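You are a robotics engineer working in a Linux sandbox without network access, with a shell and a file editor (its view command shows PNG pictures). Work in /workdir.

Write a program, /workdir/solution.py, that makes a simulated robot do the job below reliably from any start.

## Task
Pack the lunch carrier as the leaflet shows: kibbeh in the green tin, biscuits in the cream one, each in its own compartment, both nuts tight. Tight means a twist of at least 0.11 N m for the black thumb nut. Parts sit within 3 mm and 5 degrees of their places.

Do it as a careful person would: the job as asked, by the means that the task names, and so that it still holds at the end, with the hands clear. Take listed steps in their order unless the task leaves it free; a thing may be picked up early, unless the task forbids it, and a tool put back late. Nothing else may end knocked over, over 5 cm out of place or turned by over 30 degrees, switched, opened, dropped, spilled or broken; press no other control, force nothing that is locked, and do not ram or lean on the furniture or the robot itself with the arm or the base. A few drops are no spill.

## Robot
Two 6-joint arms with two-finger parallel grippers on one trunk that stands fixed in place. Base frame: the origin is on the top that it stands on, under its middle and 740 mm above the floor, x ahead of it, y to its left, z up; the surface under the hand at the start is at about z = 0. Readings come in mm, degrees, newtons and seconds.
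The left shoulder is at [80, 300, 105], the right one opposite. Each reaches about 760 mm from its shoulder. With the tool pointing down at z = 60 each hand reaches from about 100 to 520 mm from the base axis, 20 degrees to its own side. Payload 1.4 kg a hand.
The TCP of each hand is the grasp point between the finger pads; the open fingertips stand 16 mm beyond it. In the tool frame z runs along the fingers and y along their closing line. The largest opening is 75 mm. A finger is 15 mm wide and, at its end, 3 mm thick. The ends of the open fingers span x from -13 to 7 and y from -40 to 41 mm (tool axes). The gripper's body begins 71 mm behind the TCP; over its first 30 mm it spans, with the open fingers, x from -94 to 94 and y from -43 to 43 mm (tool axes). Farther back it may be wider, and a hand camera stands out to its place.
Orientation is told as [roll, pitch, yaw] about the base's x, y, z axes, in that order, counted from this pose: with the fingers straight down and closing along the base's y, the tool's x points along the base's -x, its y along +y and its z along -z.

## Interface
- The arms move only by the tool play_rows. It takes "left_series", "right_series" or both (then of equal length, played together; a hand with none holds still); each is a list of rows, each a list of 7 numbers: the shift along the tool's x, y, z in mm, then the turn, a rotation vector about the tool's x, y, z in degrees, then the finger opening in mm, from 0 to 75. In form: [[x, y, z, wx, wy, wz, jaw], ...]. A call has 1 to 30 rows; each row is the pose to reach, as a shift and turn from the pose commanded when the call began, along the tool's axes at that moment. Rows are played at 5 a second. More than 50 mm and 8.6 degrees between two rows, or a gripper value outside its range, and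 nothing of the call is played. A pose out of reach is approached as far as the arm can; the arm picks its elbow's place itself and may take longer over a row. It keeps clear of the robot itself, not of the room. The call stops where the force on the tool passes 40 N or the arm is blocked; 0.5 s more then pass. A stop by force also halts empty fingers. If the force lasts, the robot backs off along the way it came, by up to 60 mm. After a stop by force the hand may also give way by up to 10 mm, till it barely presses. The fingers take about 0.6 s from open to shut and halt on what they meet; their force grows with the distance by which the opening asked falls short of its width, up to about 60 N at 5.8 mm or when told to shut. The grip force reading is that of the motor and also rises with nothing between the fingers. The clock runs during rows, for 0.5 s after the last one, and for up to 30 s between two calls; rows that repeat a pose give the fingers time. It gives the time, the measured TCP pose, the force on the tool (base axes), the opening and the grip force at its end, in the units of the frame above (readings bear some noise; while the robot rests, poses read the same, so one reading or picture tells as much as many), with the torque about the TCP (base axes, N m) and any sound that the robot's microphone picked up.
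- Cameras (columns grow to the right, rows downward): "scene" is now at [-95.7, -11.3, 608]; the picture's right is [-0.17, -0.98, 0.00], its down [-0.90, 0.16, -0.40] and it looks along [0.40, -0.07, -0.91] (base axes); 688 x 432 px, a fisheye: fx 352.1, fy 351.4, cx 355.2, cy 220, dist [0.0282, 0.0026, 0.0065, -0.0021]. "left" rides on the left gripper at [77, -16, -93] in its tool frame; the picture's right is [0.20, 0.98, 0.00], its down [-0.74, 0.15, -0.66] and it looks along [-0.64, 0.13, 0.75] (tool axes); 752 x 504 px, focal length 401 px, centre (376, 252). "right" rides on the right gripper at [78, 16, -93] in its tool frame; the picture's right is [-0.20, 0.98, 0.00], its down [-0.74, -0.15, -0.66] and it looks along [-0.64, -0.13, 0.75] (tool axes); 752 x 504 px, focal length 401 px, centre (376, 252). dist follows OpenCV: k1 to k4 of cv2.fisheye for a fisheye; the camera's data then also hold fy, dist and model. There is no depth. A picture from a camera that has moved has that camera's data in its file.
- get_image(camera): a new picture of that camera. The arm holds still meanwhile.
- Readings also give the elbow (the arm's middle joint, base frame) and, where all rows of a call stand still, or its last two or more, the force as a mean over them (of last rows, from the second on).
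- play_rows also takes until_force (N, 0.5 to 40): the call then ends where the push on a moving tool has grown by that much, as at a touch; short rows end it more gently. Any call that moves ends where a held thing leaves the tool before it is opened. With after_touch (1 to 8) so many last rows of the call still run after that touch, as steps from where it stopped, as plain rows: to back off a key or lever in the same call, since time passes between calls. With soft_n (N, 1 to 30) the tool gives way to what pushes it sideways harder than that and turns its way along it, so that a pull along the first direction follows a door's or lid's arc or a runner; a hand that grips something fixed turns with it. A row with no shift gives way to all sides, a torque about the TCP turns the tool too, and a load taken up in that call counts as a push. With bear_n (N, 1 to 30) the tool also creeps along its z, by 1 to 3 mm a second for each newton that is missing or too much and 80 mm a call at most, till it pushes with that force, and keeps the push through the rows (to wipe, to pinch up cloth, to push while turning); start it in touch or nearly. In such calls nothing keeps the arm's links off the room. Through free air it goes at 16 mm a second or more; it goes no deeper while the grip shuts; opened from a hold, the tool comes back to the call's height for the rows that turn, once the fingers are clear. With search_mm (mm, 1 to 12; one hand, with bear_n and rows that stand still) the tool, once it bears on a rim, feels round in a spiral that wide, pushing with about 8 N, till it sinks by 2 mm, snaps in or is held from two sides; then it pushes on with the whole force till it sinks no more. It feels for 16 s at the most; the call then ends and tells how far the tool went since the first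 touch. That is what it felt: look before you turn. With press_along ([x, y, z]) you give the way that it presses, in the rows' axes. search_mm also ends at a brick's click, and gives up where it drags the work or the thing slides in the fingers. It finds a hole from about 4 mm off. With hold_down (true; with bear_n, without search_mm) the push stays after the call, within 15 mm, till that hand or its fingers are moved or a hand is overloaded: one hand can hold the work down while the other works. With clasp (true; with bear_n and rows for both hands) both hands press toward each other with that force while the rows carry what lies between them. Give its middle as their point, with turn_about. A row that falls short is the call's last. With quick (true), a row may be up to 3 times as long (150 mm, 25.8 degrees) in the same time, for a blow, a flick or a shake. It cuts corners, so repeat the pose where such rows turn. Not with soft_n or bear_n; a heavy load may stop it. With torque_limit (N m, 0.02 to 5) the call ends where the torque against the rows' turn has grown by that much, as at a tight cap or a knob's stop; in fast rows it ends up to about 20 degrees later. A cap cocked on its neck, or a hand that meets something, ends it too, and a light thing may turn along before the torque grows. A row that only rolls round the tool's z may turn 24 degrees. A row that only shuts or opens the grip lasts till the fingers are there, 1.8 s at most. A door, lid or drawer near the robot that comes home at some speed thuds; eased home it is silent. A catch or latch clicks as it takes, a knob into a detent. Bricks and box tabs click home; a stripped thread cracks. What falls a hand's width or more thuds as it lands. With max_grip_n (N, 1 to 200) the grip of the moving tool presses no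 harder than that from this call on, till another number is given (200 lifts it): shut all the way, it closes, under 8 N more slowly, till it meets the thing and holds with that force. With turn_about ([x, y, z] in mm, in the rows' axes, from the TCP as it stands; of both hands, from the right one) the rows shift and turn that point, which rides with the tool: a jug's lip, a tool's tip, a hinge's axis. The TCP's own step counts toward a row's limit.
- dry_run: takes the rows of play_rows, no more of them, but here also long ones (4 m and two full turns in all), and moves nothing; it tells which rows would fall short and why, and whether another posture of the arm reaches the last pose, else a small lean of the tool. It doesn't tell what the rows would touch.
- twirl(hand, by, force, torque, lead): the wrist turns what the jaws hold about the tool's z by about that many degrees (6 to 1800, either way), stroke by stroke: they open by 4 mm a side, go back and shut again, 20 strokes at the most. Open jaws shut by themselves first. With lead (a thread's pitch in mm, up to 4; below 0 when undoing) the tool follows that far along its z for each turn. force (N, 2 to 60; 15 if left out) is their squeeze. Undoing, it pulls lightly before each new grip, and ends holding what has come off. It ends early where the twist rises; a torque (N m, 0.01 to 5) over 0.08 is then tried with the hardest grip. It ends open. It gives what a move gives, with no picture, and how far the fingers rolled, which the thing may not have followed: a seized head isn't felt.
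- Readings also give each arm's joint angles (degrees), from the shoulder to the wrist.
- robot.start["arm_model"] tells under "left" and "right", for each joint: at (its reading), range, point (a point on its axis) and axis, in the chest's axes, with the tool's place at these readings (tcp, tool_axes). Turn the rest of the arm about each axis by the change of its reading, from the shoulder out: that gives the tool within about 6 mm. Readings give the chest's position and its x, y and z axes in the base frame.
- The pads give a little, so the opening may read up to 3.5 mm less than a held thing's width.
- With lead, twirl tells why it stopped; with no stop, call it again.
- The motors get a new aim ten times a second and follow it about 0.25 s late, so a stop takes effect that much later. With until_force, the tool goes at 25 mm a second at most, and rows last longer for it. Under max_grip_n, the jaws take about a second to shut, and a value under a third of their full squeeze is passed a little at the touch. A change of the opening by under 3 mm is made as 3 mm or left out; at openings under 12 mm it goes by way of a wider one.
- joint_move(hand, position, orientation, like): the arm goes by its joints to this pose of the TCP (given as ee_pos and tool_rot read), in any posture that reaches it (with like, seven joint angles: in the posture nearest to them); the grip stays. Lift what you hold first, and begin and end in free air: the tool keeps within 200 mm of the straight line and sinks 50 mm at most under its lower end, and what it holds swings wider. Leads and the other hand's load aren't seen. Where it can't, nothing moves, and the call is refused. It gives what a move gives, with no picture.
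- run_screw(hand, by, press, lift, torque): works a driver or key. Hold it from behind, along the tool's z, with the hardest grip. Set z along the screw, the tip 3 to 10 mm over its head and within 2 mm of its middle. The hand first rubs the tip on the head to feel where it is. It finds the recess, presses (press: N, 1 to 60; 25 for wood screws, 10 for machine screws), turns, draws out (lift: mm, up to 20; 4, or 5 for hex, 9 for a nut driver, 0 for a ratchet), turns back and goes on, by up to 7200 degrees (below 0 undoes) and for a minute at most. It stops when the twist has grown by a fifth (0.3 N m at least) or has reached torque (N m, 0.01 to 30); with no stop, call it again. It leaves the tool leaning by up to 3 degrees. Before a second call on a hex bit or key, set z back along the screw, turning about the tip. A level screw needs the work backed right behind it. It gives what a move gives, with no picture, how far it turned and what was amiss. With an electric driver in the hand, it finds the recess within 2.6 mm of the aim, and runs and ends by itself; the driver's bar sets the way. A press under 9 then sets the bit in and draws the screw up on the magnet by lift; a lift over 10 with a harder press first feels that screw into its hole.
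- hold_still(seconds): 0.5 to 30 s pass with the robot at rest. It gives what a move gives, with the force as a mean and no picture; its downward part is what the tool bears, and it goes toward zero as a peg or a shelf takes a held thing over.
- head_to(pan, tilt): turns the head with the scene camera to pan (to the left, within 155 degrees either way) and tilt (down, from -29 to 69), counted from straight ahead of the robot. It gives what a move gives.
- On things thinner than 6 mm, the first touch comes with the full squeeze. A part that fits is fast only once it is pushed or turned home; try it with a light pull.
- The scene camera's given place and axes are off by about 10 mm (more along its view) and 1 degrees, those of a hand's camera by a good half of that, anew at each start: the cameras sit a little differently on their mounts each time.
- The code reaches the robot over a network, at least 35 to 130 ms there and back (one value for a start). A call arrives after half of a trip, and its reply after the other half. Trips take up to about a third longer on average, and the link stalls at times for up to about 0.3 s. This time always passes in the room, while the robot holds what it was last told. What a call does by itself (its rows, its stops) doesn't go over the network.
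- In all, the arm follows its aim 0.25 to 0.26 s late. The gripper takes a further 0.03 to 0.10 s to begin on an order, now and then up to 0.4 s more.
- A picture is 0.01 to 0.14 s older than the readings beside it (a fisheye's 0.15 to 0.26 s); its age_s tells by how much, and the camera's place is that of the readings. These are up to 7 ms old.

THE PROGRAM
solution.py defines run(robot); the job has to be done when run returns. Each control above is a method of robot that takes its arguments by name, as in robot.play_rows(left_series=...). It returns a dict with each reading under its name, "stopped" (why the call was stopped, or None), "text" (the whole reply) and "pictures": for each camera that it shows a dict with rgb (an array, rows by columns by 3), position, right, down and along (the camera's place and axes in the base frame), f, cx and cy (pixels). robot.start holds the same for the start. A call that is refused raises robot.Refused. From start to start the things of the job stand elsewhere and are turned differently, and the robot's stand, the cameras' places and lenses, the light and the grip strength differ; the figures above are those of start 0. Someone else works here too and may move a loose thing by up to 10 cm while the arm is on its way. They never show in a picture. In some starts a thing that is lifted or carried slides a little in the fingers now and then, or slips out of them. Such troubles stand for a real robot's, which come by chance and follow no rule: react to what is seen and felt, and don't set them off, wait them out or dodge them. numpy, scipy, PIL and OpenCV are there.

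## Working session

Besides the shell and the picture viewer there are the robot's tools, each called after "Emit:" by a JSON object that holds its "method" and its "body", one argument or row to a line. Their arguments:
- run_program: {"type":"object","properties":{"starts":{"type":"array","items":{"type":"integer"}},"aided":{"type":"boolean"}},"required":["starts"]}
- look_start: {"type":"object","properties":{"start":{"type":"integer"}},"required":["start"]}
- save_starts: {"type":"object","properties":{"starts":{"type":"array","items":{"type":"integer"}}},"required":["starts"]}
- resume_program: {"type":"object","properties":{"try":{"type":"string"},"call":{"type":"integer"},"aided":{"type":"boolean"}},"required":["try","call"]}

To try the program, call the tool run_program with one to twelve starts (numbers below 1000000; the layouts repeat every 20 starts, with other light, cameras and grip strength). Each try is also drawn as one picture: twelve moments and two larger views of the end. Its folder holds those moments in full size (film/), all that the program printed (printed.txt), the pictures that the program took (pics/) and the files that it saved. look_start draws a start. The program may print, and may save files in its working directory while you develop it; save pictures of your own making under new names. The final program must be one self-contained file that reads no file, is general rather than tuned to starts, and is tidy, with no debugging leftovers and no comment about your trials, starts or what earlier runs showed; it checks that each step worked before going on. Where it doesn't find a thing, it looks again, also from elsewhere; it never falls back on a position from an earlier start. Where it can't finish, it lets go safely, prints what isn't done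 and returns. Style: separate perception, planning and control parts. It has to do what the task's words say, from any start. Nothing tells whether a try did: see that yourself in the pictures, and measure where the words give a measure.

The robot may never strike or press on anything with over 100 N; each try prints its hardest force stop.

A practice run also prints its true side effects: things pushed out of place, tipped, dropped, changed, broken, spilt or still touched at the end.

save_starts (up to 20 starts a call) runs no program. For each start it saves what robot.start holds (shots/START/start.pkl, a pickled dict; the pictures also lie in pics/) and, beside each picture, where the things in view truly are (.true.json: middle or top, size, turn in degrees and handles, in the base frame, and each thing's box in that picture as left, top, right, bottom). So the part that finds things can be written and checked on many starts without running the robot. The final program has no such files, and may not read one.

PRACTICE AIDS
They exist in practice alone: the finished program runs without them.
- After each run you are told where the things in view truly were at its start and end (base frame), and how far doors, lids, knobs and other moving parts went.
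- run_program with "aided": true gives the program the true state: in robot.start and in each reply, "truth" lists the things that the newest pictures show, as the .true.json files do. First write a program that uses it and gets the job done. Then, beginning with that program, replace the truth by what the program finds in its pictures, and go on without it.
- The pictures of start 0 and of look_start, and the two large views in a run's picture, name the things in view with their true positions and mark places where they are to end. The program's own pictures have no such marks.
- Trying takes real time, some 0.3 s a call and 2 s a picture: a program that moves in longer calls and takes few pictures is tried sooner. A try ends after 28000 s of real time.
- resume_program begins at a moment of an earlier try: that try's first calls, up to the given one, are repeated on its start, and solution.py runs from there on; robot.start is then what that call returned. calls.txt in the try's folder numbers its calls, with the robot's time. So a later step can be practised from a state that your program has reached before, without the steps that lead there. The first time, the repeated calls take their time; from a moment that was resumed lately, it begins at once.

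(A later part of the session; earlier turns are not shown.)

```bash
cd /workdir; cat src/h_job.py
```

```text
# ======================================================================================
# The job: looking about
# ======================================================================================

class Failure(Exception):
    """The job cannot be finished."""


class Astray(Trouble):
    """The carrier is not where it was."""


class Lookout:
    """Moves the cameras about, to find things and to learn the robot's errors."""

    def __init__(self, robot, crew):
        self.robot, self.crew = robot, crew
        self.scene, self.planner = crew.scene, crew.planner
        self.head_error = np.eye(4)

    def head_picture(self):
        blockers = [(MAST, np.eye(4)), (STANDS, np.eye(4))]
        for arm in self.crew.arms.values():
            blockers += [(arm_shape(arm.kinematics, arm.joints), np.eye(4)), (HAND, arm.pose), (finger_shape(75), arm.pose)]
        picture = Picture(self.robot.get_image(camera="scene")["pictures"]["scene"], None, blockers)
        picture.pose = picture.pose @ self.head_error
        return picture

    def take_stock(self, picture):
        overhead = Overhead(picture)
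        self.scene.discover(picture, overhead)
        self.scene.map_clutter(overhead)

    def begin(self):
        """Finds the things roughly, calibrates the arms and the head on the large ones, and finds the rest anew."""
        self.crew.park()
        self.robot.head_to(pan=0, tilt=64)
        self.robot.hold_still(seconds=0.5)
        self.take_stock(self.head_picture())
        if self.scene.carrier is None:
            self.search(FRAME)
        adjustment = Adjustment([arm.calibration for arm in self.crew.arms.values()])
        large = [thing for thing in self.scene.things if not thing.kind.small]
        for arm in self.crew.arms.values():
            shots = []
            for joints, jaw in zip(self.planner.tour(arm.side, arm.joints), itertools.cycle((75, 55, 25))):
                self.crew.go(arm, joints, jaw)
                shots.append(arm.shot())
            arm.calibration.fit_mount(shots)
            if sum(adjustment.observe(arm.calibration, shot, large) for shot in shots) < 4:
                raise Trouble(f"the {arm.side} camera saw too little to be calibrated")
        self.crew.park()
        picture = self.head_picture()
        self.head_error = head_correction(picture, list(adjustment.anchors))
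        picture.pose = picture.pose @ self.head_error
        self.scene.loose = [thing for thing in self.scene.loose if thing in adjustment.anchors]
        self.take_stock(picture)

    def survey(self):
        """Looks over the table with the arms out of the way, and into the carrier if a thing was lost near it."""
        self.crew.park()
        picture = self.head_picture()
        carrier = self.scene.carrier
        carrier.loosen()
        if not carrier.measure(picture, least=0.5):
            carrier.relocate(picture)
        carrier.loosen()
        lost = self.scene.lost
        if lost and length((lost.middle - carrier.frame.middle)[:2]) < 170:
            self.search_carrier(lost.kind)
        self.scene.lost = None
        self.take_stock(picture)

    def inspect(self, point, distances=(230, 280)):
        """A hand camera's picture of a point, or None if neither arm can show it."""
        found = self.planner.viewpoint(point, distances, self.crew.joints)
        if found is None:
            return None
        arm = self.crew.arms[found[0]]
        self.crew.go(arm, found[1], 75)
        return arm.look()

    def search_carrier(self, kind):
        """Looks on and in the carrier for a thing that may have fallen there."""
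        carrier = self.scene.carrier
        picture = self.inspect(apply(carrier.frame.pose, [0, 0, carrier.free_seats(kind)[0].pose[2, 3] + 10]))
        if picture and carrier.measure(picture):
            self.scene.discover_on_carrier(picture, kind)
        carrier.loosen()

    def search(self, kind):
        """Looks from one place after another until a missing thing of this kind turns up."""
        lacking = self.scene.lacking(kind)
        for picture in self.outlooks():
            self.scene.discover(picture)
            if self.scene.lacking(kind) < lacking:
                return
        if self.scene.carrier:
            self.search_carrier(kind)
        if self.scene.lacking(kind) == lacking:
            raise Failure(f"a {kind.name} is nowhere to be seen")

    def outlooks(self):
        self.crew.park()
        yield self.head_picture()
        for azimuth in (10, -75):
            for arm in self.crew.arms.values():
                self.crew.lead(arm, np.array([azimuth, *PARKED[1:]]))
            yield self.head_picture()
        for x, y in sorted(itertools.product((-20, 130, 280, 430), range(-540, 541, 180)), key=lambda p: abs(p[1]) - p[0]):
            picture = self.inspect(np.array([x, y, 10.0]))
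            if picture:
                yield picture


# ======================================================================================
# The job: packing
# ======================================================================================

class Packer:
    """Brings the parts to their seats."""

    NUDGES = ((0, 0), (0, 0), (1.5, 0), (-1.5, 0), (0, 1.5), (0, -1.5))

    def __init__(self, crew, lookout):
        self.crew, self.lookout = crew, lookout
        self.scene, self.planner = crew.scene, crew.planner

    def fill(self, kind, remaining):
        """Packs things of a kind till no more than so many of their seats remain free."""
        for _ in range(8):
            if len(self.scene.carrier.free_seats(kind)) <= remaining:
                return
            self.advance(kind)
        raise Trouble(f"the {kind.name} gets no nearer to its seat")

    def advance(self, kind):
        """Takes a thing of this kind to its seat, or a step nearer to it."""
        if self.scene.held is None:
            self.fetch(kind)
        for arm in self.crew.arms.values():
            if arm.hold is not None:
                choice = self.planner.seating(arm.side, kind, arm.hold)[1]
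                if choice:
                    self.seat(arm, *choice)
                else:
                    self.set_down(arm)

    def choose(self, things):
        pick = self.planner.next_pick(things, self.crew.joints)
        if pick is None:
            self.scene.loose = [thing for thing in self.scene.loose if thing not in things]
            raise Trouble(f"neither arm can get hold of the {things[0].kind.name}")
        return pick

    def fetch(self, kind):
        handling = HANDLING[kind]
        if not self.scene.loose_ones(kind):
            self.lookout.search(kind)
            return
        pick = self.choose(self.scene.loose_ones(kind))
        arm, thing = self.crew.arms[pick.side], pick.thing
        with self.crew.attempt(arm, thing.pose @ pick.grasp):
            self.crew.reach(arm, way_to(thing, pick.grasp)[0], handling.opening)
        if not self.scene.update(arm.look(), thing):
            raise Trouble(f"the {kind.name} is not where it was")
        pick = self.choose([thing])
        if pick.side == arm.side:
            with self.crew.attempt(arm, thing.pose @ pick.grasp):
                self.take(arm, thing, pick.grasp)

    def take(self, arm, thing, grasp):
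        handling = HANDLING[thing.kind]
        self.crew.reach(arm, way_to(thing, grasp)[1])
        if not self.scene.follow(arm.look(), thing, 4 * STEP_DOUBT):
            raise Trouble(f"the {thing.kind.name} has moved")
        _, hovering, gripping = way_to(thing, grasp)
        if arm.descend(gripping) > 4.5:
            raise Trouble(f"the fingers met something above the {thing.kind.name}")
        if not arm.grip(handling):
            arm.open(handling.opening)
            raise Trouble(f"the fingers missed the {thing.kind.name}")
        self.scene.take(thing)
        arm.hold = inverse(grasp)
        arm.move(hovering)
        self.check_hold(arm)

    def check_hold(self, arm):
        """Measures how the thing lies in the fingers, and gives the picture."""
        picture = arm.look()
        held = self.scene.held
        held.pose = arm.pose @ arm.hold
        if not (arm.feels(HANDLING[held.kind]) and self.scene.follow_held(picture, arm.pose)):
            raise Trouble(f"the {held.kind.name} has left the fingers")
        arm.hold = inverse(arm.pose) @ held.pose
        return picture

    def measure_carrier(self, picture):
        if not self.scene.carrier.measure(picture, [self.scene.held] if self.scene.held else []):
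            raise Astray("the carrier is not where it was")

    def line_up(self, arm, seat, goal, planned):
        """Brings the held part over its seat by sight, and gives the tool's pose with the part seated."""
        for attempt in range(5):
            self.measure_carrier(self.check_hold(arm))
            if np.any(np.array(gap_between(inverse(planned), inverse(arm.hold))) > (6, 7)):
                raise Trouble(f"the {seat.kind.name} has slid in the fingers")
            _, hovering, seated = way_into(self.scene.carrier.frame, seat, goal, arm.hold)
            error = nudge_between(arm.pose, hovering)
            if attempt and length(error[:2]) < 1.5 and length(error[3:]) < 1.0:
                break
            if error[2] > -3:
                arm.move(shift(z=6) @ hovering)
            arm.descend(hovering, 2.5)
        return seated

    def seat(self, arm, seat, goal):
        carrier, thing, planned = self.scene.carrier, self.scene.held, arm.hold
        carrier.loosen()
        arriving, _, seated = way_into(carrier.frame, seat, goal, planned)
        with self.crew.attempt(arm, seated):
            self.crew.reach(arm, arriving)
            for nudge in self.NUDGES:
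                seated = shift(*carrier.frame.pose[:3, :2] @ nudge) @ self.line_up(arm, seat, goal, planned)
                arriving = shift(z=7) @ arm.pose
                if self.insert(arm, seat, seated):
                    break
                arm.move(arriving)
            else:
                raise Trouble(f"the {thing.kind.name} does not go in")
        self.let_go(arm)
        self.scene.lost = thing
        arm.move(way_to(thing, inverse(thing.pose) @ arm.pose)[1])
        if not carrier.admit(arm.look(), seat, thing):
            raise Trouble(f"the {thing.kind.name} does not sit as it should")
        self.scene.lost = None
        if arriving[2, 3] > arm.pose[2, 3]:
            arm.move(arriving)

    def insert(self, arm, seat, seated):
        """Lowers the held part into its seat; False if it is caught on the way."""
        depth = seat.entry - seat.pose[2, 3]
        if depth > 12 and not HANDLING[seat.kind].drop:
            if arm.descend(shift(z=depth - 7) @ seated, 2.0) > 2.4:
                return False
            hold = arm.hold
            self.measure_carrier(self.check_hold(arm))
            if gap_between(hold, arm.hold)[1] > 1.6:
                return False
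        return arm.descend(seated, 2.5) < 3

    def back_off(self, arm):
        """Lifts the hand straight out of whatever it is in, and finds out whether it still holds its thing."""
        shapes = [(finger_shape(round(arm.gap)), arm.pose)]
        if arm.hold is not None:
            shapes.append((self.scene.held.shape, arm.pose @ arm.hold))
        elif arm.squeeze > 1:
            arm.open(min(arm.gap + 8, 75))
        tops = [thing.top for thing in self.scene.near(arm.pose[:3, 3], 30, self.scene.held) + [self.scene.lost] if thing]
        height = max(tops, default=30) + 8 - min(shape.lowest(pose) for shape, pose in shapes)
        while height > 0 and arm.kinematics.margin(arm.calibration.joints_for(shift(z=height) @ arm.pose)) < 0:
            height -= 5
        if height > 0:
            arm.rise(height)
        if arm.hold is not None:
            try:
                self.check_hold(arm)
            except Trouble:
                if not arm.feels(HANDLING[self.scene.held.kind]) or arm.squeeze < 1:
                    self.scene.lost, self.scene.held, arm.hold = self.scene.held, None, None

    def let_go(self, arm):
        thing = self.scene.held
        thing.pose = arm.pose @ arm.hold
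        thing.doubt = doubt_of([3, 3, 2, 2, 2, 2])
        arm.hold = self.scene.held = None
        arm.open(HANDLING[thing.kind].release)

    def set_down(self, arm):
        """Puts the held thing on a free spot of the table."""
        thing = self.scene.held
        pose = self.planner.stopover(arm.side, thing, arm.hold)[1]
        if pose is None:
            raise Failure(f"there is no place to put the {thing.kind.name} down")
        tool = pose @ inverse(arm.hold)
        with self.crew.attempt(arm, tool):
            self.crew.reach(arm, shift(z=45) @ tool)
            self.check_hold(arm)
            tool = shift(z=thing.shape.lowest(pose) - thing.shape.lowest(tool @ arm.hold)) @ tool
            arm.move(shift(z=16) @ tool)
            arm.descend(tool, 2.0)
        self.let_go(arm)
        arm.open(HANDLING[thing.kind].opening)
        self.scene.loose.append(thing)
        arm.move(shift(z=45) @ tool)


# ======================================================================================
# The job: the nuts
# ======================================================================================

class Fastener:
    """Runs the nuts down their posts and tightens them.

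    One nut alone would lever the handle over the lid's edge, so the first waits just above its seat till
    the second bears. The torques are those beyond the wrist's friction, in N m; TIGHT is half as much
    again as is asked, and less than it takes to turn the packed carrier on the table.
    """

    PITCH = 1.0
    SNUG, TIGHT = 0.07, 0.17

    def __init__(self, crew, packer):
        self.crew, self.packer = crew, packer
        self.scene, self.planner = crew.scene, crew.planner
        self.arm = self.seat = self.threading = self.home = self.lags = None

    def tool_at(self, place, yaw):
        return upright(place, yaw) @ self.threading.grasp

    def measure(self):
        """Finds the nut anew, and tells how far it stands above its seat."""
        self.packer.measure_carrier(self.arm.look())
        height = self.scene.carrier.local(self.seat.thing.pose)[2, 3]
        self.seat.pose = shift(*self.seat.pose[:2, 3], height)
        return height - NUT_SEAT

    @contextlib.contextmanager
    def hand_round(self, seat):
        """Has the open fingers round a nut for the time being."""
        self.scene.carrier.loosen()
        self.seat, self.threading = seat, self.planner.threading(seat.thing)
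        if self.threading is None:
            raise Failure("neither arm can turn one of the nuts")
        self.arm = self.crew.arms[self.threading.side]
        with self.crew.attempt(self.arm):
            self.approach()
            yield
        self.arm.rise(26)

    def approach(self):
        """Lowers the open fingers round the nut, and learns how the arm lags at both ends of a stroke."""
        arm, nut, yaws = self.arm, self.seat.thing, self.threading.yaws
        self.crew.reach(arm, shift(z=26) @ self.tool_at(nut.pose[:3, 3], yaws[0]), HANDLING[NUT].release + 2)
        self.measure()
        arm.descend(shift(z=10) @ self.tool_at(nut.pose[:3, 3], yaws[0]), 4.0)
        self.measure()
        self.home = nut.pose[:3, 3].copy()
        if arm.descend(self.tool_at(self.home, yaws[0])) > 3:
            raise Trouble("the fingers do not get round the nut")
        self.lags = []
        for way in (yaws[1:], yaws[-2::-1]):
            arm.sweep([self.tool_at(self.home, yaw) for yaw in way], arm.lag)
            self.lags.append(arm.lag)

    def stroke(self, yaws, torque):
        """Turns the nut through some yaws and takes the fingers back; True if its twist reached the torque.

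        The stroke also draws the light carrier back to where it stood, so that it does not wander.
        """
        arm, start = self.arm, self.seat.thing.pose[:3, 3]
        if length((self.tool_at(start, yaws[0]) - arm.pose)[:2, 3]) > 1.2:
            arm.move(self.tool_at(start, yaws[0]))
        if not arm.grip(HANDLING[NUT]):
            raise Trouble("the fingers missed the nut")
        angle = yaws[0] - yaws[-1]
        share = angle / np.ptp(self.threading.yaws)
        end = start + share * (self.home - start) * [1, 1, 0] - UP * self.PITCH * angle / 360
        poses = [self.tool_at(place, yaw) for place, yaw in zip(np.linspace(start, end, len(yaws)), yaws)]
        reached = False
        try:
            arm.sweep(poses[1:], self.lags[0], torque_limit=torque)
        except Halt as halt:
            if "torque" not in str(halt):
                raise
            reached = True
        arm.open(HANDLING[NUT].release)
        self.swing_back()
        return reached

    def swing_back(self):
        arm, first = self.arm, self.threading.yaws[0]
        nut = arm.pose @ inverse(self.threading.grasp)
        angle = wrap(first - yaw_of(nut))
        shares = np.linspace(0, 1, int(abs(angle) / STROKE_STEP) + 3)[1:]
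        end = np.append(self.home[:2], self.seat.thing.pose[2, 3])
        arm.sweep([self.tool_at(nut[:3, 3] + share * (end - nut[:3, 3]), first - (1 - share) * angle) for share in shares],
                  self.lags[1])
        self.lags[1] = arm.lag

    def run_down(self, seat, leave=-np.inf):
        """Turns a nut till it stands so far above its seat, or bears on the handle."""
        with self.hand_round(seat):
            self.turn_down(leave)

    def turn_down(self, leave):
        heights, snugs = [], 0
        while True:
            heights.append(self.measure())
            if heights[-1] < leave or snugs >= (1 if heights[-1] < 1.5 else 3):
                return
            recent = heights[-int(1200 / np.ptp(self.threading.yaws)):]
            if len(recent) < len(heights) and recent[0] - recent[-1] < 1.0:
                raise Trouble("a nut does not run down its post")
            snugs = snugs + 1 if self.stroke(self.threading.yaws, self.SNUG) else 0

    def tighten(self, seat, loose):
        """Twists a nut in short, slow strokes till it resists twice in a row or takes the carrier along.

        A loose one is run down first. Tells whether it was tight already.
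        """
        carrier = self.scene.carrier
        with self.hand_round(seat):
            if loose:
                self.turn_down(-np.inf)
            self.measure()
            yielded = resisted = 0
            while resisted < 2:
                if yielded > 15:
                    raise Trouble("a nut does not get tight")
                heading = yaw_of(carrier.frame.pose)
                reached = self.stroke(self.threading.yaws[0] - np.arange(0, 22, 3), self.TIGHT)
                carrier.allow_swing(seat.thing.middle, 6)
                self.measure()
                reached |= abs(wrap(yaw_of(carrier.frame.pose) - heading)) > 5
                yielded, resisted = (yielded, resisted + 1) if reached else (yielded + 1, 0)
        return not loose and yielded == 0


# ======================================================================================
# The job as a whole
# ======================================================================================

class Job:
    PATIENCE = 8

    def __init__(self, robot):
        self.scene = Scene()
        self.crew = Crew(robot, self.scene)
        self.lookout = Lookout(robot, self.crew)
        self.packer = Packer(self.crew, self.lookout)
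        self.fastener = Fastener(self.crew, self.packer)
        self.fastened = False

    def do(self):
        self.persist(self.lookout.begin)
        self.pack()
        self.fasten()
        self.persist(self.crew.park)

    def pack(self):
        seats = self.scene.carrier.seats
        for number, seat in enumerate(seats, 1):
            self.persist(self.packer.fill, seat.kind, sum(later.kind is seat.kind for later in seats[number:]))

    def fasten(self):
        """Tightens the nuts by turns, till one is found to have stayed tight."""
        first, second = (seat for seat in self.scene.carrier.seats if seat.kind is NUT)
        self.persist(self.fastener.run_down, first, 1.0)
        self.persist(self.fastener.run_down, second)
        self.persist(self.fastener.tighten, first, True)
        for seat in (second, first) * 3:
            if self.persist(self.fastener.tighten, seat, False):
                self.fastened = True
                return
        raise Failure("each nut comes loose as the other is tightened")

    def persist(self, step, *arguments):
        """Runs a step, and after each trouble recovers and runs it again."""
        for _ in range(self.PATIENCE):
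            try:
                return step(*arguments)
            except Trouble as trouble:
                reason = str(trouble)
                with contextlib.suppress(Trouble):
                    self.recover(trouble)
        raise Failure(reason)

    def recover(self, trouble):
        for arm in self.crew.arms.values():
            self.packer.back_off(arm)
        if self.scene.carrier and (self.scene.held is None or isinstance(trouble, Astray)):
            self.lookout.survey()

    def give_up(self):
        """Puts down what is held, and takes the hands away."""
        for arm in self.crew.arms.values():
            for _ in range(3):
                with contextlib.suppress(Trouble, Failure):
                    self.packer.back_off(arm)
                    if arm.hold is not None:
                        self.packer.set_down(arm)
                    self.crew.park(arm.side)
                    break

    def undone(self):
        carrier = self.scene.carrier
        left = [f"{len(carrier.free_seats(kind)) if carrier else kind.count} x {kind.name} not packed"
                for kind in KINDS[1:] if carrier is None or carrier.free_seats(kind)]
        return left + ([] if self.fastened else ["nuts not tightened"])


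def run(robot):
    job = Job(robot)
    try:
        job.do()
    except Failure as failure:
        job.give_up()
        print(f"Stopped, as {failure}. Not done: {', '.join(job.undone()) or 'taking the hands clear'}.")
    else:
        print("The lunch carrier is packed and both nuts are tight.")
```

```bash
cd /workdir; cat src/d_survey.py
```

```text
# ======================================================================================
# Perception: finding things on the table
# ======================================================================================

def wood_among(tints):
    """The wood's tint in one picture's light."""
    warm = (tints[:, 1] > 0.08) & (tints[:, 1] < 0.35) & (tints[:, 2] > 0.2)
    return np.median(tints[warm], 0).astype(np.float32) if warm.sum() > 50 else np.float32([4.9, 0.19, 0.36])


def likeness(kind, colours, wood, shadow=0.0):
    """How like the kind's colour some colours are, if they may be darker by a shadow."""
    errors = tint_of(colours) - wood - kind.tint
    errors[..., 0] += np.clip(-errors[..., 0], 0, shadow)
    return np.exp(-0.5 * length(errors / kind.leeway) ** 2)


def disc(radius):
    cells = np.arange(-int(radius / Overhead.CELL), int(radius / Overhead.CELL) + 1) * Overhead.CELL
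    return (np.hypot(*np.meshgrid(cells, cells)) <= radius).astype(np.uint8)


class Overhead:
    """A picture redrawn as a map of the table: rows run along x, columns along y."""

    CELL = 3.0
    PLACES = np.stack(np.meshgrid(np.arange(-130, 640, CELL), np.arange(-690, 690, CELL), indexing="ij"), -1)

    def __init__(self, picture):
        self.picture = picture
        self.seen = self.shown(12)
        self.seen &= length(self.points(0) - picture.eye) < 4.0 * picture.eye[2]
        tints = tint_of(self.colours(0))
        self.wood = wood_among(tints[self.seen])
        self.tints = cv2.blur(tints - self.wood, (2, 2))
        bleached = np.clip(self.tints[..., :1], 0, 0.6) * [0.15, -0.12, -0.12]
        self.wooden = self.seen & np.all(np.abs(self.tints - bleached) < [0.75, 0.14, 0.15], -1)

    def points(self, height):
        return np.dstack([self.PLACES, np.full(self.PLACES.shape[:2], height)])

    def shown(self, height, things=()):
        return self.picture.shows(self.points(height).reshape(-1, 3), things).reshape(self.PLACES.shape[:2])

    def colours(self, height):
        return self.picture.sample(self.picture.rgb, self.picture.project(self.points(height)))

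    def mean_over(self, values, kernel):
        """The mean of the values that are in view, under a kernel around each cell."""
        kernel = kernel.astype(np.float32)
        total, area = (cv2.filter2D((layer * self.seen).astype(np.float32), -1, kernel) for layer in (values, 1.0))
        return total / np.maximum(area, 0.4 * kernel.sum())

    def candidates(self, kind):
        """Places where the kind's colour stands out amid wood, the clearest first."""
        colours = self.colours(kind.patch[0, 2] + 4)
        alike = likeness(kind, colours, self.wood)
        if kind.small:
            ground = cv2.medianBlur(colours.astype(np.uint8), 27).astype(np.float32)
            alike *= np.clip((tint_of(colours) - tint_of(ground)) @ kind.contrast, 0, 1)
        inner, outer = kind.spot
        ring = disc(outer + 12)
        ring -= np.pad(disc(outer), (len(ring) - len(disc(outer))) // 2)
        scores = self.mean_over(alike, disc(inner)) - self.mean_over(alike, ring)
        scores *= np.clip(self.mean_over(self.wooden, ring) / 0.55, 0, 1) ** 2 * self.seen
        peaks = (scores > 0.1) & (scores >= cv2.dilate(scores, disc(outer)))
        order = np.argsort(-scores[peaks])
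        return list(zip(self.PLACES[peaks][order], scores[peaks][order]))

    def boards(self):
        """Where the wood is the paler one of the boards."""
        paleness = cv2.GaussianBlur(self.tints @ np.float32([0.15, -1, -0.5]), (0, 0), 1.5)
        values = paleness[self.wooden & (self.PLACES[..., 0] > 100)]
        split = values.mean()
        for _ in range(8):
            split = (np.median(values[values < split]) + np.median(values[values >= split])) / 2
        return paleness > split


def has_its_colour(picture, thing):
    points = apply(thing.pose, thing.kind.patch)
    points = points[picture.shows(points)]
    if len(points) == 0:
        return True
    colour = np.median(picture.sample(picture.rgb, picture.project(points)[None])[0], 0)
    wood = wood_among(tint_of(picture.rgb[::6, ::6].reshape(-1, 3)))
    return likeness(thing.kind, colour, wood, 1.0 if picture.close else 0.0) > 0.002


def share_in_view(picture, thing, others=()):
    return picture.shows(apply(thing.pose, thing.shape.cloud[::4]), others).mean()


def resting(kind, middle, tilt=0.0, yaw=0.0, ground=4.0):
    """A thing of this kind that lies with its middle above a point."""
    thing = Thing(kind, pose_of(about_z(yaw) @ about_y(tilt)))
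    thing.pose = shift(middle[0] - thing.middle[0], middle[1] - thing.middle[1], ground - thing.bottom) @ thing.pose
    return thing


def level(thing):
    """Takes a thing that seems all but upright as upright."""
    if tilt_of(thing.pose) < (8 if thing.kind.small else 2):
        thing.pose = upright(thing.middle - about_z(yaw_of(thing.pose)) @ thing.shape.middle, yaw_of(thing.pose))


def fit_swung(picture, thing, doubt, pivot, axis, angles, others=()):
    """Fits a thing from starts that are swung by each of some angles, till one fits very well; keeps the best."""
    start, found = thing.pose, []
    for angle in angles:
        thing.pose = turned_about(start, pivot, angle * axis)
        result = fit(picture, [thing], doubt, others=others)
        found.append((result.overall - 0.01 * np.sqrt(abs(angle)), result, thing.pose))
        if result.overall > 0.76 or (abs(angle) > 10 and max(option[0] for option in found) > 0.5):
            break
    _, result, thing.pose = max(found, key=lambda option: option[0])
    return result


def fit_loose(picture, thing, doubt, others):
    """Fits one thing, minding that a handle is hard to place end-on and that a tin's dividers form a cross."""
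    angles = (0, 2, -2, 4, -4) if thing.kind is HANDLE and picture.close else (0,)
    result = fit_swung(picture, thing, doubt, thing.middle, thing.pose[:3, 1], angles, others)
    if thing.shape is GREEN_TIN.shape and not thing.sure:
        twin = Thing(thing.kind, thing.pose @ upright((0, 0, 0), 90))
        rival = refine(picture, [twin], [twin.pose], doubt, others)
        if rival.overall > result.overall:
            thing.pose, result = twin.pose, rival
    return result


def identify(picture, kind, middle, spread, tilts=(0,), ground=4.0, others=()):
    """The match and the best fit of a kind, among the ways in which it may lie; spread is its place's covariance."""
    found = []
    for tilt in tilts:
        thing = resting(kind, middle, tilt, ground=ground)
        doubt = doubt_of([0, 0, 0, 2, 2, 72.0 if tilt == 90 else 1.0 if kind.round else 36.0])
        doubt[:3, :3] = spread
        result = fit_loose(picture, thing, doubt, others)
        thing.doubt = result.doubt
        found.append((result.overall - 0.06 * (tilt > 0) if result.evidence[0] > 3 else 0.0, thing))
    return max(found, key=lambda pair: pair[0])


@dataclass(eq=False)
class Seat:
    """A part's place in the frame's axes, the height at which it begins to go in, and who sits there."""
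    kind: Kind
    pose: np.ndarray
    entry: float
    thing: Thing = None


class Carrier:
    """The frame with the parts that have been put on it."""

    PLAY = {KIBBEH: (2, 2, 1, 2, 2, 1), BISCUIT: (2, 2, 1, 2, 2, 1), HANDLE: (0.4, 0.4, 0.5, 4, 0.3, 0.3),
            NUT: (0.3, 0.3, 2, 1, 1, 1), LID: (0.5, 0.5, 0.3, 0.3, 0.3, 1)}
    TIN_PLAY = (0.5, 0.5, 0.2, 0.15, 0.15, 0.4)

    def __init__(self, frame):
        self.frame = frame
        quarters = list(itertools.product((23, -23), (23, -23)))
        self.seats = [Seat(GREEN_TIN, shift(z=8), 90), *[Seat(KIBBEH, shift(x, y, 12), 48) for x, y in quarters],
                      Seat(CREAM_TIN, shift(z=48), 90), *[Seat(BISCUIT, shift(x, y, 52), 88) for x, y in quarters],
                      Seat(LID, shift(z=82), 88), Seat(HANDLE, shift(z=LID_TOP), POST_TOP),
                      *[Seat(NUT, shift(end * POST_X, 0, THREAD_START), POST_TOP) for end in ENDS]]

    @property
    def things(self):
        return [self.frame] + [seat.thing for seat in self.seats if seat.thing]

    def free_seats(self, kind):
        return [seat for seat in self.seats if seat.kind is kind and not seat.thing]

    def arrange(self):
        for seat in self.seats:
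            if seat.thing:
                seat.thing.pose = self.frame.pose @ seat.pose

    def loosen(self, spread=3.0):
        """Forgets the fine measurements, which hold only for the posture in which they were taken."""
        self.frame.pose = upright(self.frame.pose[:3, 3] * [1, 1, 0], yaw_of(self.frame.pose))
        self.frame.doubt = doubt_of([spread, spread, 1.5, 0.5, 0.5, spread / 2])
        self.arrange()

    def measure(self, picture, others=(), unsure=None, least=0.35):
        """Fits the whole stack, and gives the fit if it is there; the part in the unsure seat may be well off."""
        self.arrange()
        before = self.frame.pose
        seats = [seat for seat in self.seats if seat.thing]
        play = [doubt_of((3, 3, 3, 2, 2, 1) if seat is unsure else self.PLAY.get(seat.kind, self.TIN_PLAY),
                         self.frame.pose[:3, :3]) for seat in seats]
        result = fit(picture, self.things, self.frame.doubt + STEP_DOUBT, play, others)
        if result.overall < least:
            self.frame.pose = before
            self.arrange()
            return None
        self.frame.doubt = result.doubt[:6, :6]
        return result

    def allow_swing(self, point, angle):
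        """Minds that the stack may have turned round a point by about this angle."""
        arm = lever(self.frame.pose[:3, 3] - point)
        self.frame.doubt = self.frame.doubt + arm @ doubt_of([1, 1, 0, 0, 0, angle]) @ arm.T

    def relocate(self, picture, others=()):
        """Looks for the whole stack up to a hand's width from where it was."""
        self.frame.doubt = doubt_of([45, 45, 1.5, 0.5, 0.5, 14])
        self.measure(picture, others, least=0.5)
        self.loosen()

    def local(self, pose):
        return inverse(self.frame.pose) @ pose

    def admit(self, picture, seat, thing):
        """Counts a thing as packed if a picture shows it well in a seat, and tells whether it does."""
        seat.thing = thing
        result = self.measure(picture, unsure=seat)
        seen = result and result.match[self.things.index(thing)] > (0.33 if thing.kind in FOOD else 0.45)
        seat.thing = None
        return bool(seen) and self.accept(seat, thing)

    def accept(self, seat, thing):
        """Counts a thing as packed if its pose is that of a seat, and tells whether it is."""
        local = self.local(thing.pose)
        error = local[:3, 3] - seat.pose[:3, 3]
        food = thing.kind in FOOD
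        if (length(error[:2]) > (9 if food else 3.5) or error[2] > (4 if food else 2.5) or tilt_of(local) > 20
                or not (thing.kind.round or abs(wrap(yaw_of(local), 180)) < 4)):
            return False
        seat.thing = thing
        if food:
            seat.pose = shift(*error[:2]) @ seat.pose
        return True


STEP_DOUBT = doubt_of([0.5, 0.5, 0.5, 0.2, 0.2, 0.2])
TRIP_DOUBT = doubt_of([4, 4, 2, 1.5, 1.5, 1.5])


class Scene:
    """What is known to be on the table."""

    def __init__(self):
        self.loose = []
        self.held = None
        self.lost = None
        self.carrier = None
        self.mistakes = []
        self.overhead = None
        self.clutter = np.zeros((0, 3))

    @property
    def things(self):
        return self.loose + ([self.held] if self.held else []) + (self.carrier.things if self.carrier else [])

    def loose_ones(self, kind):
        return [thing for thing in self.loose if thing.kind is kind]

    def lacking(self, kind):
        return kind.count - sum(thing.kind is kind for thing in self.things)

    def near(self, place, radius, without=None):
        return [thing for thing in self.things if thing is not without
                and length(thing.middle[:2] - place[:2]) < radius + thing.shape.radius]

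    def taken(self, place, margin):
        """Whether a known thing stands at this place."""
        column = np.array([(*place[:2], z) for z in (8, 14, 20, 30, 50)])
        return any(thing.shape.distance(apply(inverse(thing.pose), column)).min() < margin
                   for thing in self.near(place, margin))

    def discover(self, picture, overhead=None):
        """Adds the things that a picture shows; one seen from close by takes the place of one that is not sure."""
        overhead = overhead or Overhead(picture)
        for kind in KINDS:
            unsure = [thing for thing in self.loose_ones(kind) if picture.close and not thing.sure]
            if self.lacking(kind) + len(unsure) <= 0:
                continue
            found = []
            for place, score in overhead.candidates(kind)[:kind.count + 4]:
                if self.taken(place, 6) or min(length(place - (60, y)) for y in (300, -300)) > 640:
                    continue
                ray = np.append(place, 16) - picture.eye
                spread = np.diag([4.5, 4.5, 1.5]) ** 2 + 16 * np.outer(ray, ray) / ray[2] ** 2
                match, thing = identify(picture, kind, place, spread, others=self.near(place, 120))
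                errors = sum(other is kind and length(where - thing.middle) < 25 for other, where in self.mistakes)
                if match > 0.45 and has_its_colour(picture, thing) and share_in_view(picture, thing) > 0.6:
                    found.append((score * match ** 2 * 0.3 ** errors, thing))
            for merit, thing in sorted(found, key=lambda pair: -pair[0]):
                if merit < 0.06 or self.taken(thing.middle, 8):
                    continue
                if self.lacking(kind) <= 0 and unsure and merit > 0.25 and length(thing.middle - picture.eye) < 250:
                    unsure.sort(key=lambda other: -length(other.middle - thing.middle))
                    self.loose.remove(unsure.pop())
                if self.lacking(kind) > 0:
                    self.add(thing)

    def discover_on_carrier(self, picture, kind):
        """Adds a thing of this kind that lies on the carrier; one that sits well counts as packed."""
        carrier = self.carrier
        seats = carrier.free_seats(kind)
        places = [seat.pose[:2, 3] for seat in seats] + list(itertools.product((-35, 0, 35), repeat=2)) * kind.small
        found = [identify(picture, kind, apply(carrier.frame.pose, [*place, 0]), np.diag([9, 9, 7]) ** 2, kind.tilts,
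                          min(seats[0].pose[2, 3], LID_TOP) + 5, carrier.things) for place in places]
        for match, thing in sorted(found, key=lambda pair: -pair[0]):
            known = any(other.kind is kind and length(other.middle - thing.middle) < 22 for other in self.things)
            if match > 0.45 and not known and has_its_colour(picture, thing):
                thing.sure = True
                if not any(carrier.accept(seat, thing) for seat in seats):
                    self.loose.append(thing)
                return

    def add(self, thing):
        if thing.kind is FRAME:
            self.carrier = Carrier(thing)
            self.carrier.loosen()
        else:
            self.loose.append(thing)

    def take(self, thing):
        self.loose.remove(thing)
        self.held = thing

    def follow_held(self, picture, tool):
        """Measures the held thing, which may have slid or swung between the pads; False if it is not there."""
        held = self.held
        angles = (0,) if held.kind in FOOD else (0, 2, -2, 4, -4, 7, -7, *np.outer(np.arange(12, 90, 8), ENDS).ravel())
        arm = lever(held.pose[:3, 3] - tool[:3, 3])
        doubt = arm @ doubt_of([3, 0.7, 3, 1.5, 0.3 if held.kind in FOOD else 3, 1.5], tool[:3, :3]) @ arm.T
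        return fit_swung(picture, held, doubt, apply(tool, [0, 0, 5]), tool[:3, 1], angles).overall > 0.3

    def follow(self, picture, thing, slack=TRIP_DOUBT):
        """Measures a loose thing anew; False, and nothing changed, if it is not where it was."""
        before = thing.pose
        result = fit_loose(picture, thing, thing.doubt + slack, self.near(thing.middle, 100, thing))
        if result.overall < 0.48 or not has_its_colour(picture, thing):
            thing.pose = before
            return False
        thing.doubt, thing.sure = result.doubt, True
        level(thing)
        return True

    def examine(self, picture, thing):
        """Measures a loose thing from close by, and finds out how it lies."""
        if not thing.kind.small:
            return self.follow(picture, thing)
        ground = thing.bottom if thing.bottom > 18 else np.clip(thing.bottom, 2, 6)
        match, found = identify(picture, thing.kind, thing.middle, np.diag([6, 6, 4]) ** 2, thing.kind.tilts, ground,
                                self.near(thing.middle, 100, thing))
        if match < 0.48 or not has_its_colour(picture, found):
            return False
        thing.pose, thing.doubt, thing.sure = found.pose, found.doubt, True
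        level(thing)
        return True

    def update(self, picture, target):
        """Brings the target and its neighbours up to date; False if the target is not there."""
        there = self.examine(picture, target)
        if not there:
            self.mistakes.append((target.kind, target.middle))
            self.loose.remove(target)
        for thing in self.near(target.middle, 70, target):
            if (thing in self.loose and share_in_view(picture, thing, self.near(thing.middle, 100, thing)) > 0.9
                    and not self.follow(picture, thing)):
                self.loose.remove(thing)
        self.discover(picture)
        return there

    def map_clutter(self, overhead):
        """Whatever is neither wood nor a known thing stands in the way; the white leaflet leans back."""
        self.overhead = overhead
        other = (overhead.shown(0, self.things) & overhead.seen & ~overhead.wooden).astype(np.uint8)
        other = cv2.morphologyEx(cv2.morphologyEx(other, cv2.MORPH_CLOSE, disc(4)), cv2.MORPH_OPEN, disc(24))
        ahead = (overhead.PLACES[..., 0] > 400) & (np.abs(overhead.PLACES[..., 1]) < 480)
        white = other & ahead & (overhead.tints[..., 0] > 0.25) & (overhead.tints[..., 2] < -0.2)
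        count, labels, stats, _ = cv2.connectedComponentsWithStats(white.astype(np.uint8))
        heights = 55.0 * other
        if count > 1:
            leaflet = np.maximum.accumulate(labels == 1 + stats[1:, cv2.CC_STAT_AREA].argmax(), axis=0)
            heights = np.where(leaflet, 1.9 * overhead.CELL * np.cumsum(leaflet, axis=0), heights)
        points = np.dstack([overhead.PLACES, heights])[::2, ::4].reshape(-1, 3)
        self.clutter = points[points[:, 2] > 0]

    def obstacles(self, without=None):
        return np.concatenate([self.clutter, FIXTURES] + [apply(thing.pose, thing.shape.cloud) for thing in self.things
                                                          if thing is not without and thing is not self.held])

    def free_spots(self, radius, without=None):
        """Points, well apart, on the table or on a board, that have level bare wood all round."""
        overhead = self.overhead
        places = overhead.PLACES
        bare = overhead.wooden.copy()
        if without is not None:
            bare |= length(places - without.middle[:2]) < without.shape.radius + 15
        on_board = overhead.mean_over(overhead.boards(), disc(radius + 8))
        free = (overhead.mean_over(bare, disc(radius + 8)) > 0.93) & (np.abs(on_board - 0.5) > 0.38)
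        vacant = np.ones(bare.shape, np.uint8)
        cells = np.round((self.obstacles(without)[:, :2] - places[0, 0]) / overhead.CELL).astype(int)
        vacant[tuple(cells.clip(0, np.array(bare.shape) - 1).T)] = 0
        room = cv2.distanceTransform(vacant, cv2.DIST_L2, 5) * overhead.CELL
        free &= overhead.seen & (room > radius + 12) & (places[..., 0] > 80)
        spots = []
        for cell in np.argwhere(free)[np.argsort(-room[free])][::3]:
            place = places[tuple(cell)]
            if all(length(place - spot[:2]) > 45 for spot in spots):
                spots.append(np.array([*place, BOARD_HEIGHT * (on_board[tuple(cell)] > 0.5)]))
        return spots
```

```bash
cd /workdir; cat src/b_models.py
```

```text
# ======================================================================================
# Models of the things and of the robot
# ======================================================================================

def turned(profile, x=0.0):
    """Corners of a body of revolution about an upright axis, from pairs of radius and height."""
    count = max(12, int(np.pi / np.arccos(1 - 0.08 / max(radius for radius, _ in profile))))
    angles = np.arange(count) * 2 * np.pi / count
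    return np.array([(x + radius * np.cos(angle), radius * np.sin(angle), z)
                     for radius, z in profile for angle in angles])


def cylinder(radius, low, high, x=0.0):
    return turned([(radius, low), (radius, high)], x)


def box(xs, ys, zs):
    return np.array(list(itertools.product(xs, ys, zs)), float)


def rod(start, end, radius, count=12):
    """Corners of a round bar between two points."""
    across = np.linalg.svd(np.subtract(end, start)[None])[2][1:]
    angles = np.arange(count) * 2 * np.pi / count
    ring = radius * np.stack([np.cos(angles), np.sin(angles)], 1) @ across
    return np.concatenate([ring + start, ring + end])


def wire(path, radius):
    """Corners of each piece of a round wire that is bent along a path in the plane y = 0."""
    ways = unit(np.gradient(np.cumsum([np.zeros(3), *unit(np.diff(path, axis=0))], axis=0), axis=0))
    angles = np.arange(12)[:, None] * np.pi / 6
    rings = [point + radius * (np.cos(angles) * [0, 1, 0] + np.sin(angles) * np.cross(way, [0, 1, 0]))
             for point, way in zip(path, ways)]
    return [np.concatenate(pair) for pair in zip(rings, rings[1:])]


class Solid:
    """A convex body given by its corners, perhaps with a convex hollow that opens on its faces."""

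    def __init__(self, corners, hollow=None):
        self.hull = ConvexHull(corners)
        self.corners = corners
        self.planes = np.unique(self.hull.equations.round(5), axis=0)
        self.middle = (corners.min(0) + corners.max(0)) / 2
        self.radius = length(corners - self.middle).max()
        self.hollow = None if hollow is None else Solid(hollow)

    def distance(self, points):
        """How far points are outside, or at least that far; below zero inside."""
        outside = (points @ self.planes[:, :3].T + self.planes[:, 3]).max(-1)
        return outside if self.hollow is None else np.maximum(outside, -self.hollow.distance(points))

    def passage(self, eye, rays, grow):
        """The shares of each ray at which it enters and leaves the body."""
        rates = rays @ self.planes[:, :3].T
        shares = (grow - self.planes[:, :3] @ eye - self.planes[:, 3]) / np.where(rates == 0, 1e-9, rates)
        return np.where(rates < 0, shares, 0).max(1), np.where(rates >= 0, shares, 1).min(1)

    def hides(self, eye, rays, grow):
        enters, leaves = self.passage(eye, rays, grow)
        hidden = enters < leaves
        if self.hollow is not None:
            first, last = self.hollow.passage(eye, rays, 0.3 + abs(grow))
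            hidden &= (first > enters) | (last < leaves)
        return hidden

    def ridges(self):
        """Each edge as its two ends and the outward normals of the two faces that meet there."""
        found = []
        for body in filter(None, (self, self.hollow)):
            faces, corners = body.hull.equations, body.hull.simplices
            flush = np.abs(faces[:, None] - self.planes).max(2).min(1) < 1e-3
            normals = np.where(flush[:, None], 1, -1) * faces[:, :3]
            for first, slot in itertools.product(range(len(faces)), range(3)):
                second = body.hull.neighbors[first, slot]
                if first < second and normals[first] @ normals[second] < 0.9999:
                    found.append([*body.corners[np.delete(corners[first], slot)], normals[first], normals[second]])
        return np.array(found)


class Shape:
    """A union of solids, with points along its edges for matching pictures and for keeping clear."""

    SPACING = 4.0

    def __init__(self, *solids):
        self.solids = [solid if isinstance(solid, Solid) else Solid(solid) for solid in solids]
        self.corners = np.concatenate([solid.corners for solid in self.solids])
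        self.middle = (self.corners.min(0) + self.corners.max(0)) / 2
        self.radius = length(self.corners - self.middle).max()

    def edges(self):
        """Rows of a point, the stretch of edge it stands for and the two normals there."""
        kept = []
        for solid in self.solids:
            rows = np.array([[start + (index + 0.5) / count * (end - start), (end - start) / count, first, second]
                             for start, end, first, second in solid.ridges()
                             for count in [int(np.ceil(length(end - start) / self.SPACING))]
                             for index in range(count)])
            for other in self.solids:
                if other is not solid:
                    probes = rows[:, :1] + 0.3 * rows[:, 2:] - 0.1 * rows[:, :1:-1]
                    rows = rows[other.distance(probes).min(1) > 0]
            kept.append(rows)
        return np.concatenate(kept)

    def cloud(self):
        """Surface points about 3 mm apart."""
        points = np.concatenate([self.edges[:, 0], self.corners])
        return points[np.unique(np.round(points / 3.5), axis=0, return_index=True)[1]]

    def edges_seen_from(self, eye):
        """Points and stretches of the edges that face an eye, and which of them are outlines."""
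        points, stretches, normals = self.edges[:, 0], self.edges[:, 1], self.edges[:, 2:]
        facing = (np.einsum("nfi,ni->nf", normals, eye - points) > 0).sum(1)
        sharp = (normals[:, 0] * normals[:, 1]).sum(1) < 0.5
        seen = (facing == 1) | (sharp & (facing == 2))
        return points[seen], stretches[seen], facing[seen] == 1

    def hides(self, eye, points, grow):
        """Which points the shape, grown by a margin, hides from an eye."""
        rays = points - eye
        directions = unit(rays)
        hidden = np.zeros(len(points), bool)
        for solid in self.solids:
            offset = solid.middle - eye
            near = offset @ offset - (directions @ offset) ** 2 < (solid.radius + 2 * abs(grow)) ** 2
            near &= ~hidden
            if near.any():
                hidden[near] = solid.hides(eye, rays[near], grow)
        return hidden

    def distance(self, points):
        """How far each point is from the shape, at least."""
        return np.min([solid.distance(points) for solid in self.solids], 0)

    def clearance(self, pose, points, enough=30.0):
        """How far the shape, at a pose, keeps from all these points; no more than enough."""
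        local = (points - pose[:3, 3]) @ pose[:3, :3]
        local = local[np.all((local > self.corners.min(0) - enough) & (local < self.corners.max(0) + enough), 1)]
        return float(self.distance(local).min(initial=enough))

    def lowest(self, pose):
        return float((self.corners @ pose[2, :3]).min() + pose[2, 3])


POST_X, POST_TOP, LID_TOP, NUT_SEAT, THREAD_START = 78.0, 112.0, 92.0, 97.7, 103.9
BOARD_HEIGHT = 8.0
ENDS = (1, -1)


def frame_shape():
    return Shape(cylinder(63, 0, 8), box((-88, 88), (-11, 11), (0, 8)),
                 *[turned([(3, 8), (3, POST_TOP - 0.8), (2.2, POST_TOP)], end * POST_X) for end in ENDS])


def tin_shape():
    return Shape(Solid(cylinder(60, 0, 40), cylinder(57, 4, 40)),
                 box((-57, 57), (-1.5, 1.5), (4, 13.5)), box((-1.5, 1.5), (-57, 57), (4, 13.5)),
                 *[Solid(cylinder(9, 22, 34, end * POST_X), cylinder(4, 22, 34, end * POST_X)) for end in ENDS],
                 *[box((end * 59, end * 71), (-6, 6), (24, 32)) for end in ENDS])


def lid_shape():
    return Shape(cylinder(55, 0, 6), cylinder(60.3, 6, 10), cylinder(7.5, 10, 20), cylinder(10.8, 20, 28))


def handle_shape():
    grip = turned([(radius, end * half) for radius, half in ((6.5, 23), (7.55, 22.55), (8, 21.5)) for end in ENDS])
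    solids = [apply(pose_of(about_y(90), (0, 0, 45.6)), grip)]
    leg = np.array([(41.8, 0, 5), (34.7, 0, 36.5), (33.3, 0, 40.3), (30.8, 0, 43.3), (27.4, 0, 45.1), (22, 0, 45.6)])
    for end in ENDS:
        solids += [Solid(cylinder(11, 0, 6, end * POST_X), cylinder(3.7, 0, 6, end * POST_X)),
                   box((end * 36.2, end * 73), (-9.4, 9.4), (0, 6)), *wire(leg * [end, 1, 1], 2.75)]
    return Shape(*solids)


def nut_shape():
    return Shape(Solid(cylinder(13, 7, 19.3), cylinder(3.3, 7, 19.3)), Solid(cylinder(7.5, 0, 7), cylinder(3.3, 0, 7)))


def kibbeh_shape():
    return Shape(turned([(11.5, 0), (15, 1.6), (16.4, 5), (16.9, 13), (16.4, 21), (15, 24.4), (11.5, 26)]))


def biscuit_shape():
    return Shape(turned([(15, 0), (17, 4), (17, 10), (15, 17), (10.5, 23), (5, 25.7), (1, 26)]))


FINGER_TIP = np.concatenate([box((-7, 6), (0, 2.5), [15]), box((-14, 6), (0, 4.5), [5]), box((-35, 6), (0, 9), [-18])])
FINGER_ROOT = np.concatenate([box((-35, 6), (0, 9), [-18]), box((-54, 6), (0, 18), [-39]),
                              box((-70, 6), (0, 25), [-55, -71])])
HAND_BODY = [Solid(box((-94, 94), (-43, 43), (-101, -71))), Solid(rod((-44, 0, -100), (-44, 0, -200), 42, 8)),
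             Solid(box((-40, 100), (-36, 36), (-135, -76)))]


@functools.lru_cache(maxsize=None)
def finger_shape(gap):
    return Shape(*[(piece + [0, gap / 2, 0]) * [1, end, 1] for piece in (FINGER_TIP, FINGER_ROOT) for end in ENDS])


HAND = Shape(*HAND_BODY)


def arm_shape(kinematics, joints):
    """The links of an arm, somewhat thicker than they are, in the base frame."""
    places = kinematics.joint_places(joints)
    return Shape(*[rod(start - 40 * unit(end - start), end + 45 * unit(end - start), 58, 8)
                   for start, end in zip(places, places[1:])])


MAST = Shape(cylinder(58, 0, 14), rod((0, 0, 0), (-14, 0, 55), 48, 12), rod((0, 0, 0), (-150, 0, 570), 28, 8))
STANDS = Shape(*[piece for y in (300, -300)
                 for piece in (box((23, 97), (y - 102, y + 102), (0, 8)), rod((60, y, 0), (60, y, 105), 50, 12))])
FIXTURES = np.concatenate([MAST.cloud, STANDS.cloud])


def disc_points(radii, z):
    return np.array([(radius * np.cos(angle), radius * np.sin(angle), z)
                     for radius in radii for angle in np.radians(np.arange(0, 360, 30))])


@dataclass(eq=False)
class Kind:
    """What a sort of thing looks like.

    tint is its colour against the table's wood, as logarithms of brightness, red over green and green
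    over blue; patch holds points that show this colour, and spot the radii within which and beyond
    which it is seen and not seen from above. turns are the yaws at which it looks the same, tilts the
    ways in which it may lie; contrast weighs the tints so that a small thing differs by 1 from its ground.
    """
    name: str
    count: int
    shape: Shape
    tint: tuple
    leeway: tuple
    patch: np.ndarray
    spot: tuple
    turns: tuple = tuple(range(0, 360, 15))
    tilts: tuple = (0,)
    contrast: tuple = (0, 0, 0)

    @property
    def round(self):
        return len(self.turns) > 2

    @property
    def small(self):
        return bool(self.shape.radius < 40)


FRAME = Kind("frame", 1, frame_shape(), (0.08, -0.21, -0.31), (0.3, 0.08, 0.08), disc_points((20, 45), 8), (52, 75), (0, 180))
GREEN_TIN = Kind("green tin", 1, tin_shape(), (-0.7, -1.3, 0.05), (0.6, 0.5, 0.25), disc_points((20, 45), 28), (52, 85), (0, 180))
CREAM_TIN = Kind("cream tin", 1, GREEN_TIN.shape, (0.1, -0.17, -0.02), (0.6, 0.045, 0.1), GREEN_TIN.patch, (52, 85), (0, 180))
LID = Kind("lid", 1, lid_shape(), (-0.3, -0.16, -0.24), (0.45, 0.07, 0.09), disc_points((35, 50), 9), (50, 70))
HANDLE = Kind("handle", 1, handle_shape(), (-0.05, 0.35, 0.4), (0.4, 0.2, 0.3), box((-16, -8, 0, 8, 16), (-2, 2), [46]), (7, 30), (0, 180))
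KIBBEH = Kind("kibbeh", 4, kibbeh_shape(), (-0.85, 0.4, 0.05), (0.35, 0.13, 0.2), disc_points((4, 8), 13), (13, 28), tilts=(0, 90), contrast=(-0.5, 3, 0))
BISCUIT = Kind("biscuit", 4, biscuit_shape(), (0.6, -0.11, 0.05), (0.55, 0.15, 0.3), disc_points((4, 8), 13), (14, 26), contrast=(1.5, -7.5, 5))
NUT = Kind("nut", 2, nut_shape(), (-1.9, -0.24, -0.43), (0.55, 0.17, 0.2), disc_points((4, 7), 12), (9, 22), tilts=(0, 90, 180), contrast=(-1.5, 0, 0))
FOOD = (KIBBEH, BISCUIT)
KINDS = (FRAME, GREEN_TIN, CREAM_TIN, LID, HANDLE, KIBBEH, BISCUIT, NUT)


@dataclass(eq=False)
class Thing:
    """A thing with its pose and the doubt about that; it is sure once a hand camera has seen it."""
    kind: Kind
    pose: np.ndarray
    doubt: np.ndarray = None
    sure: bool = False

    @property
    def shape(self):
        return self.kind.shape

    @property
    def middle(self):
        return apply(self.pose, self.shape.middle)

    @property
    def bottom(self):
        return self.shape.lowest(self.pose)

    @property
    def top(self):
        return float(apply(self.pose, self.shape.corners)[:, 2].max())

    @property
    def standing(self):
        return tilt_of(self.pose) < 35
```

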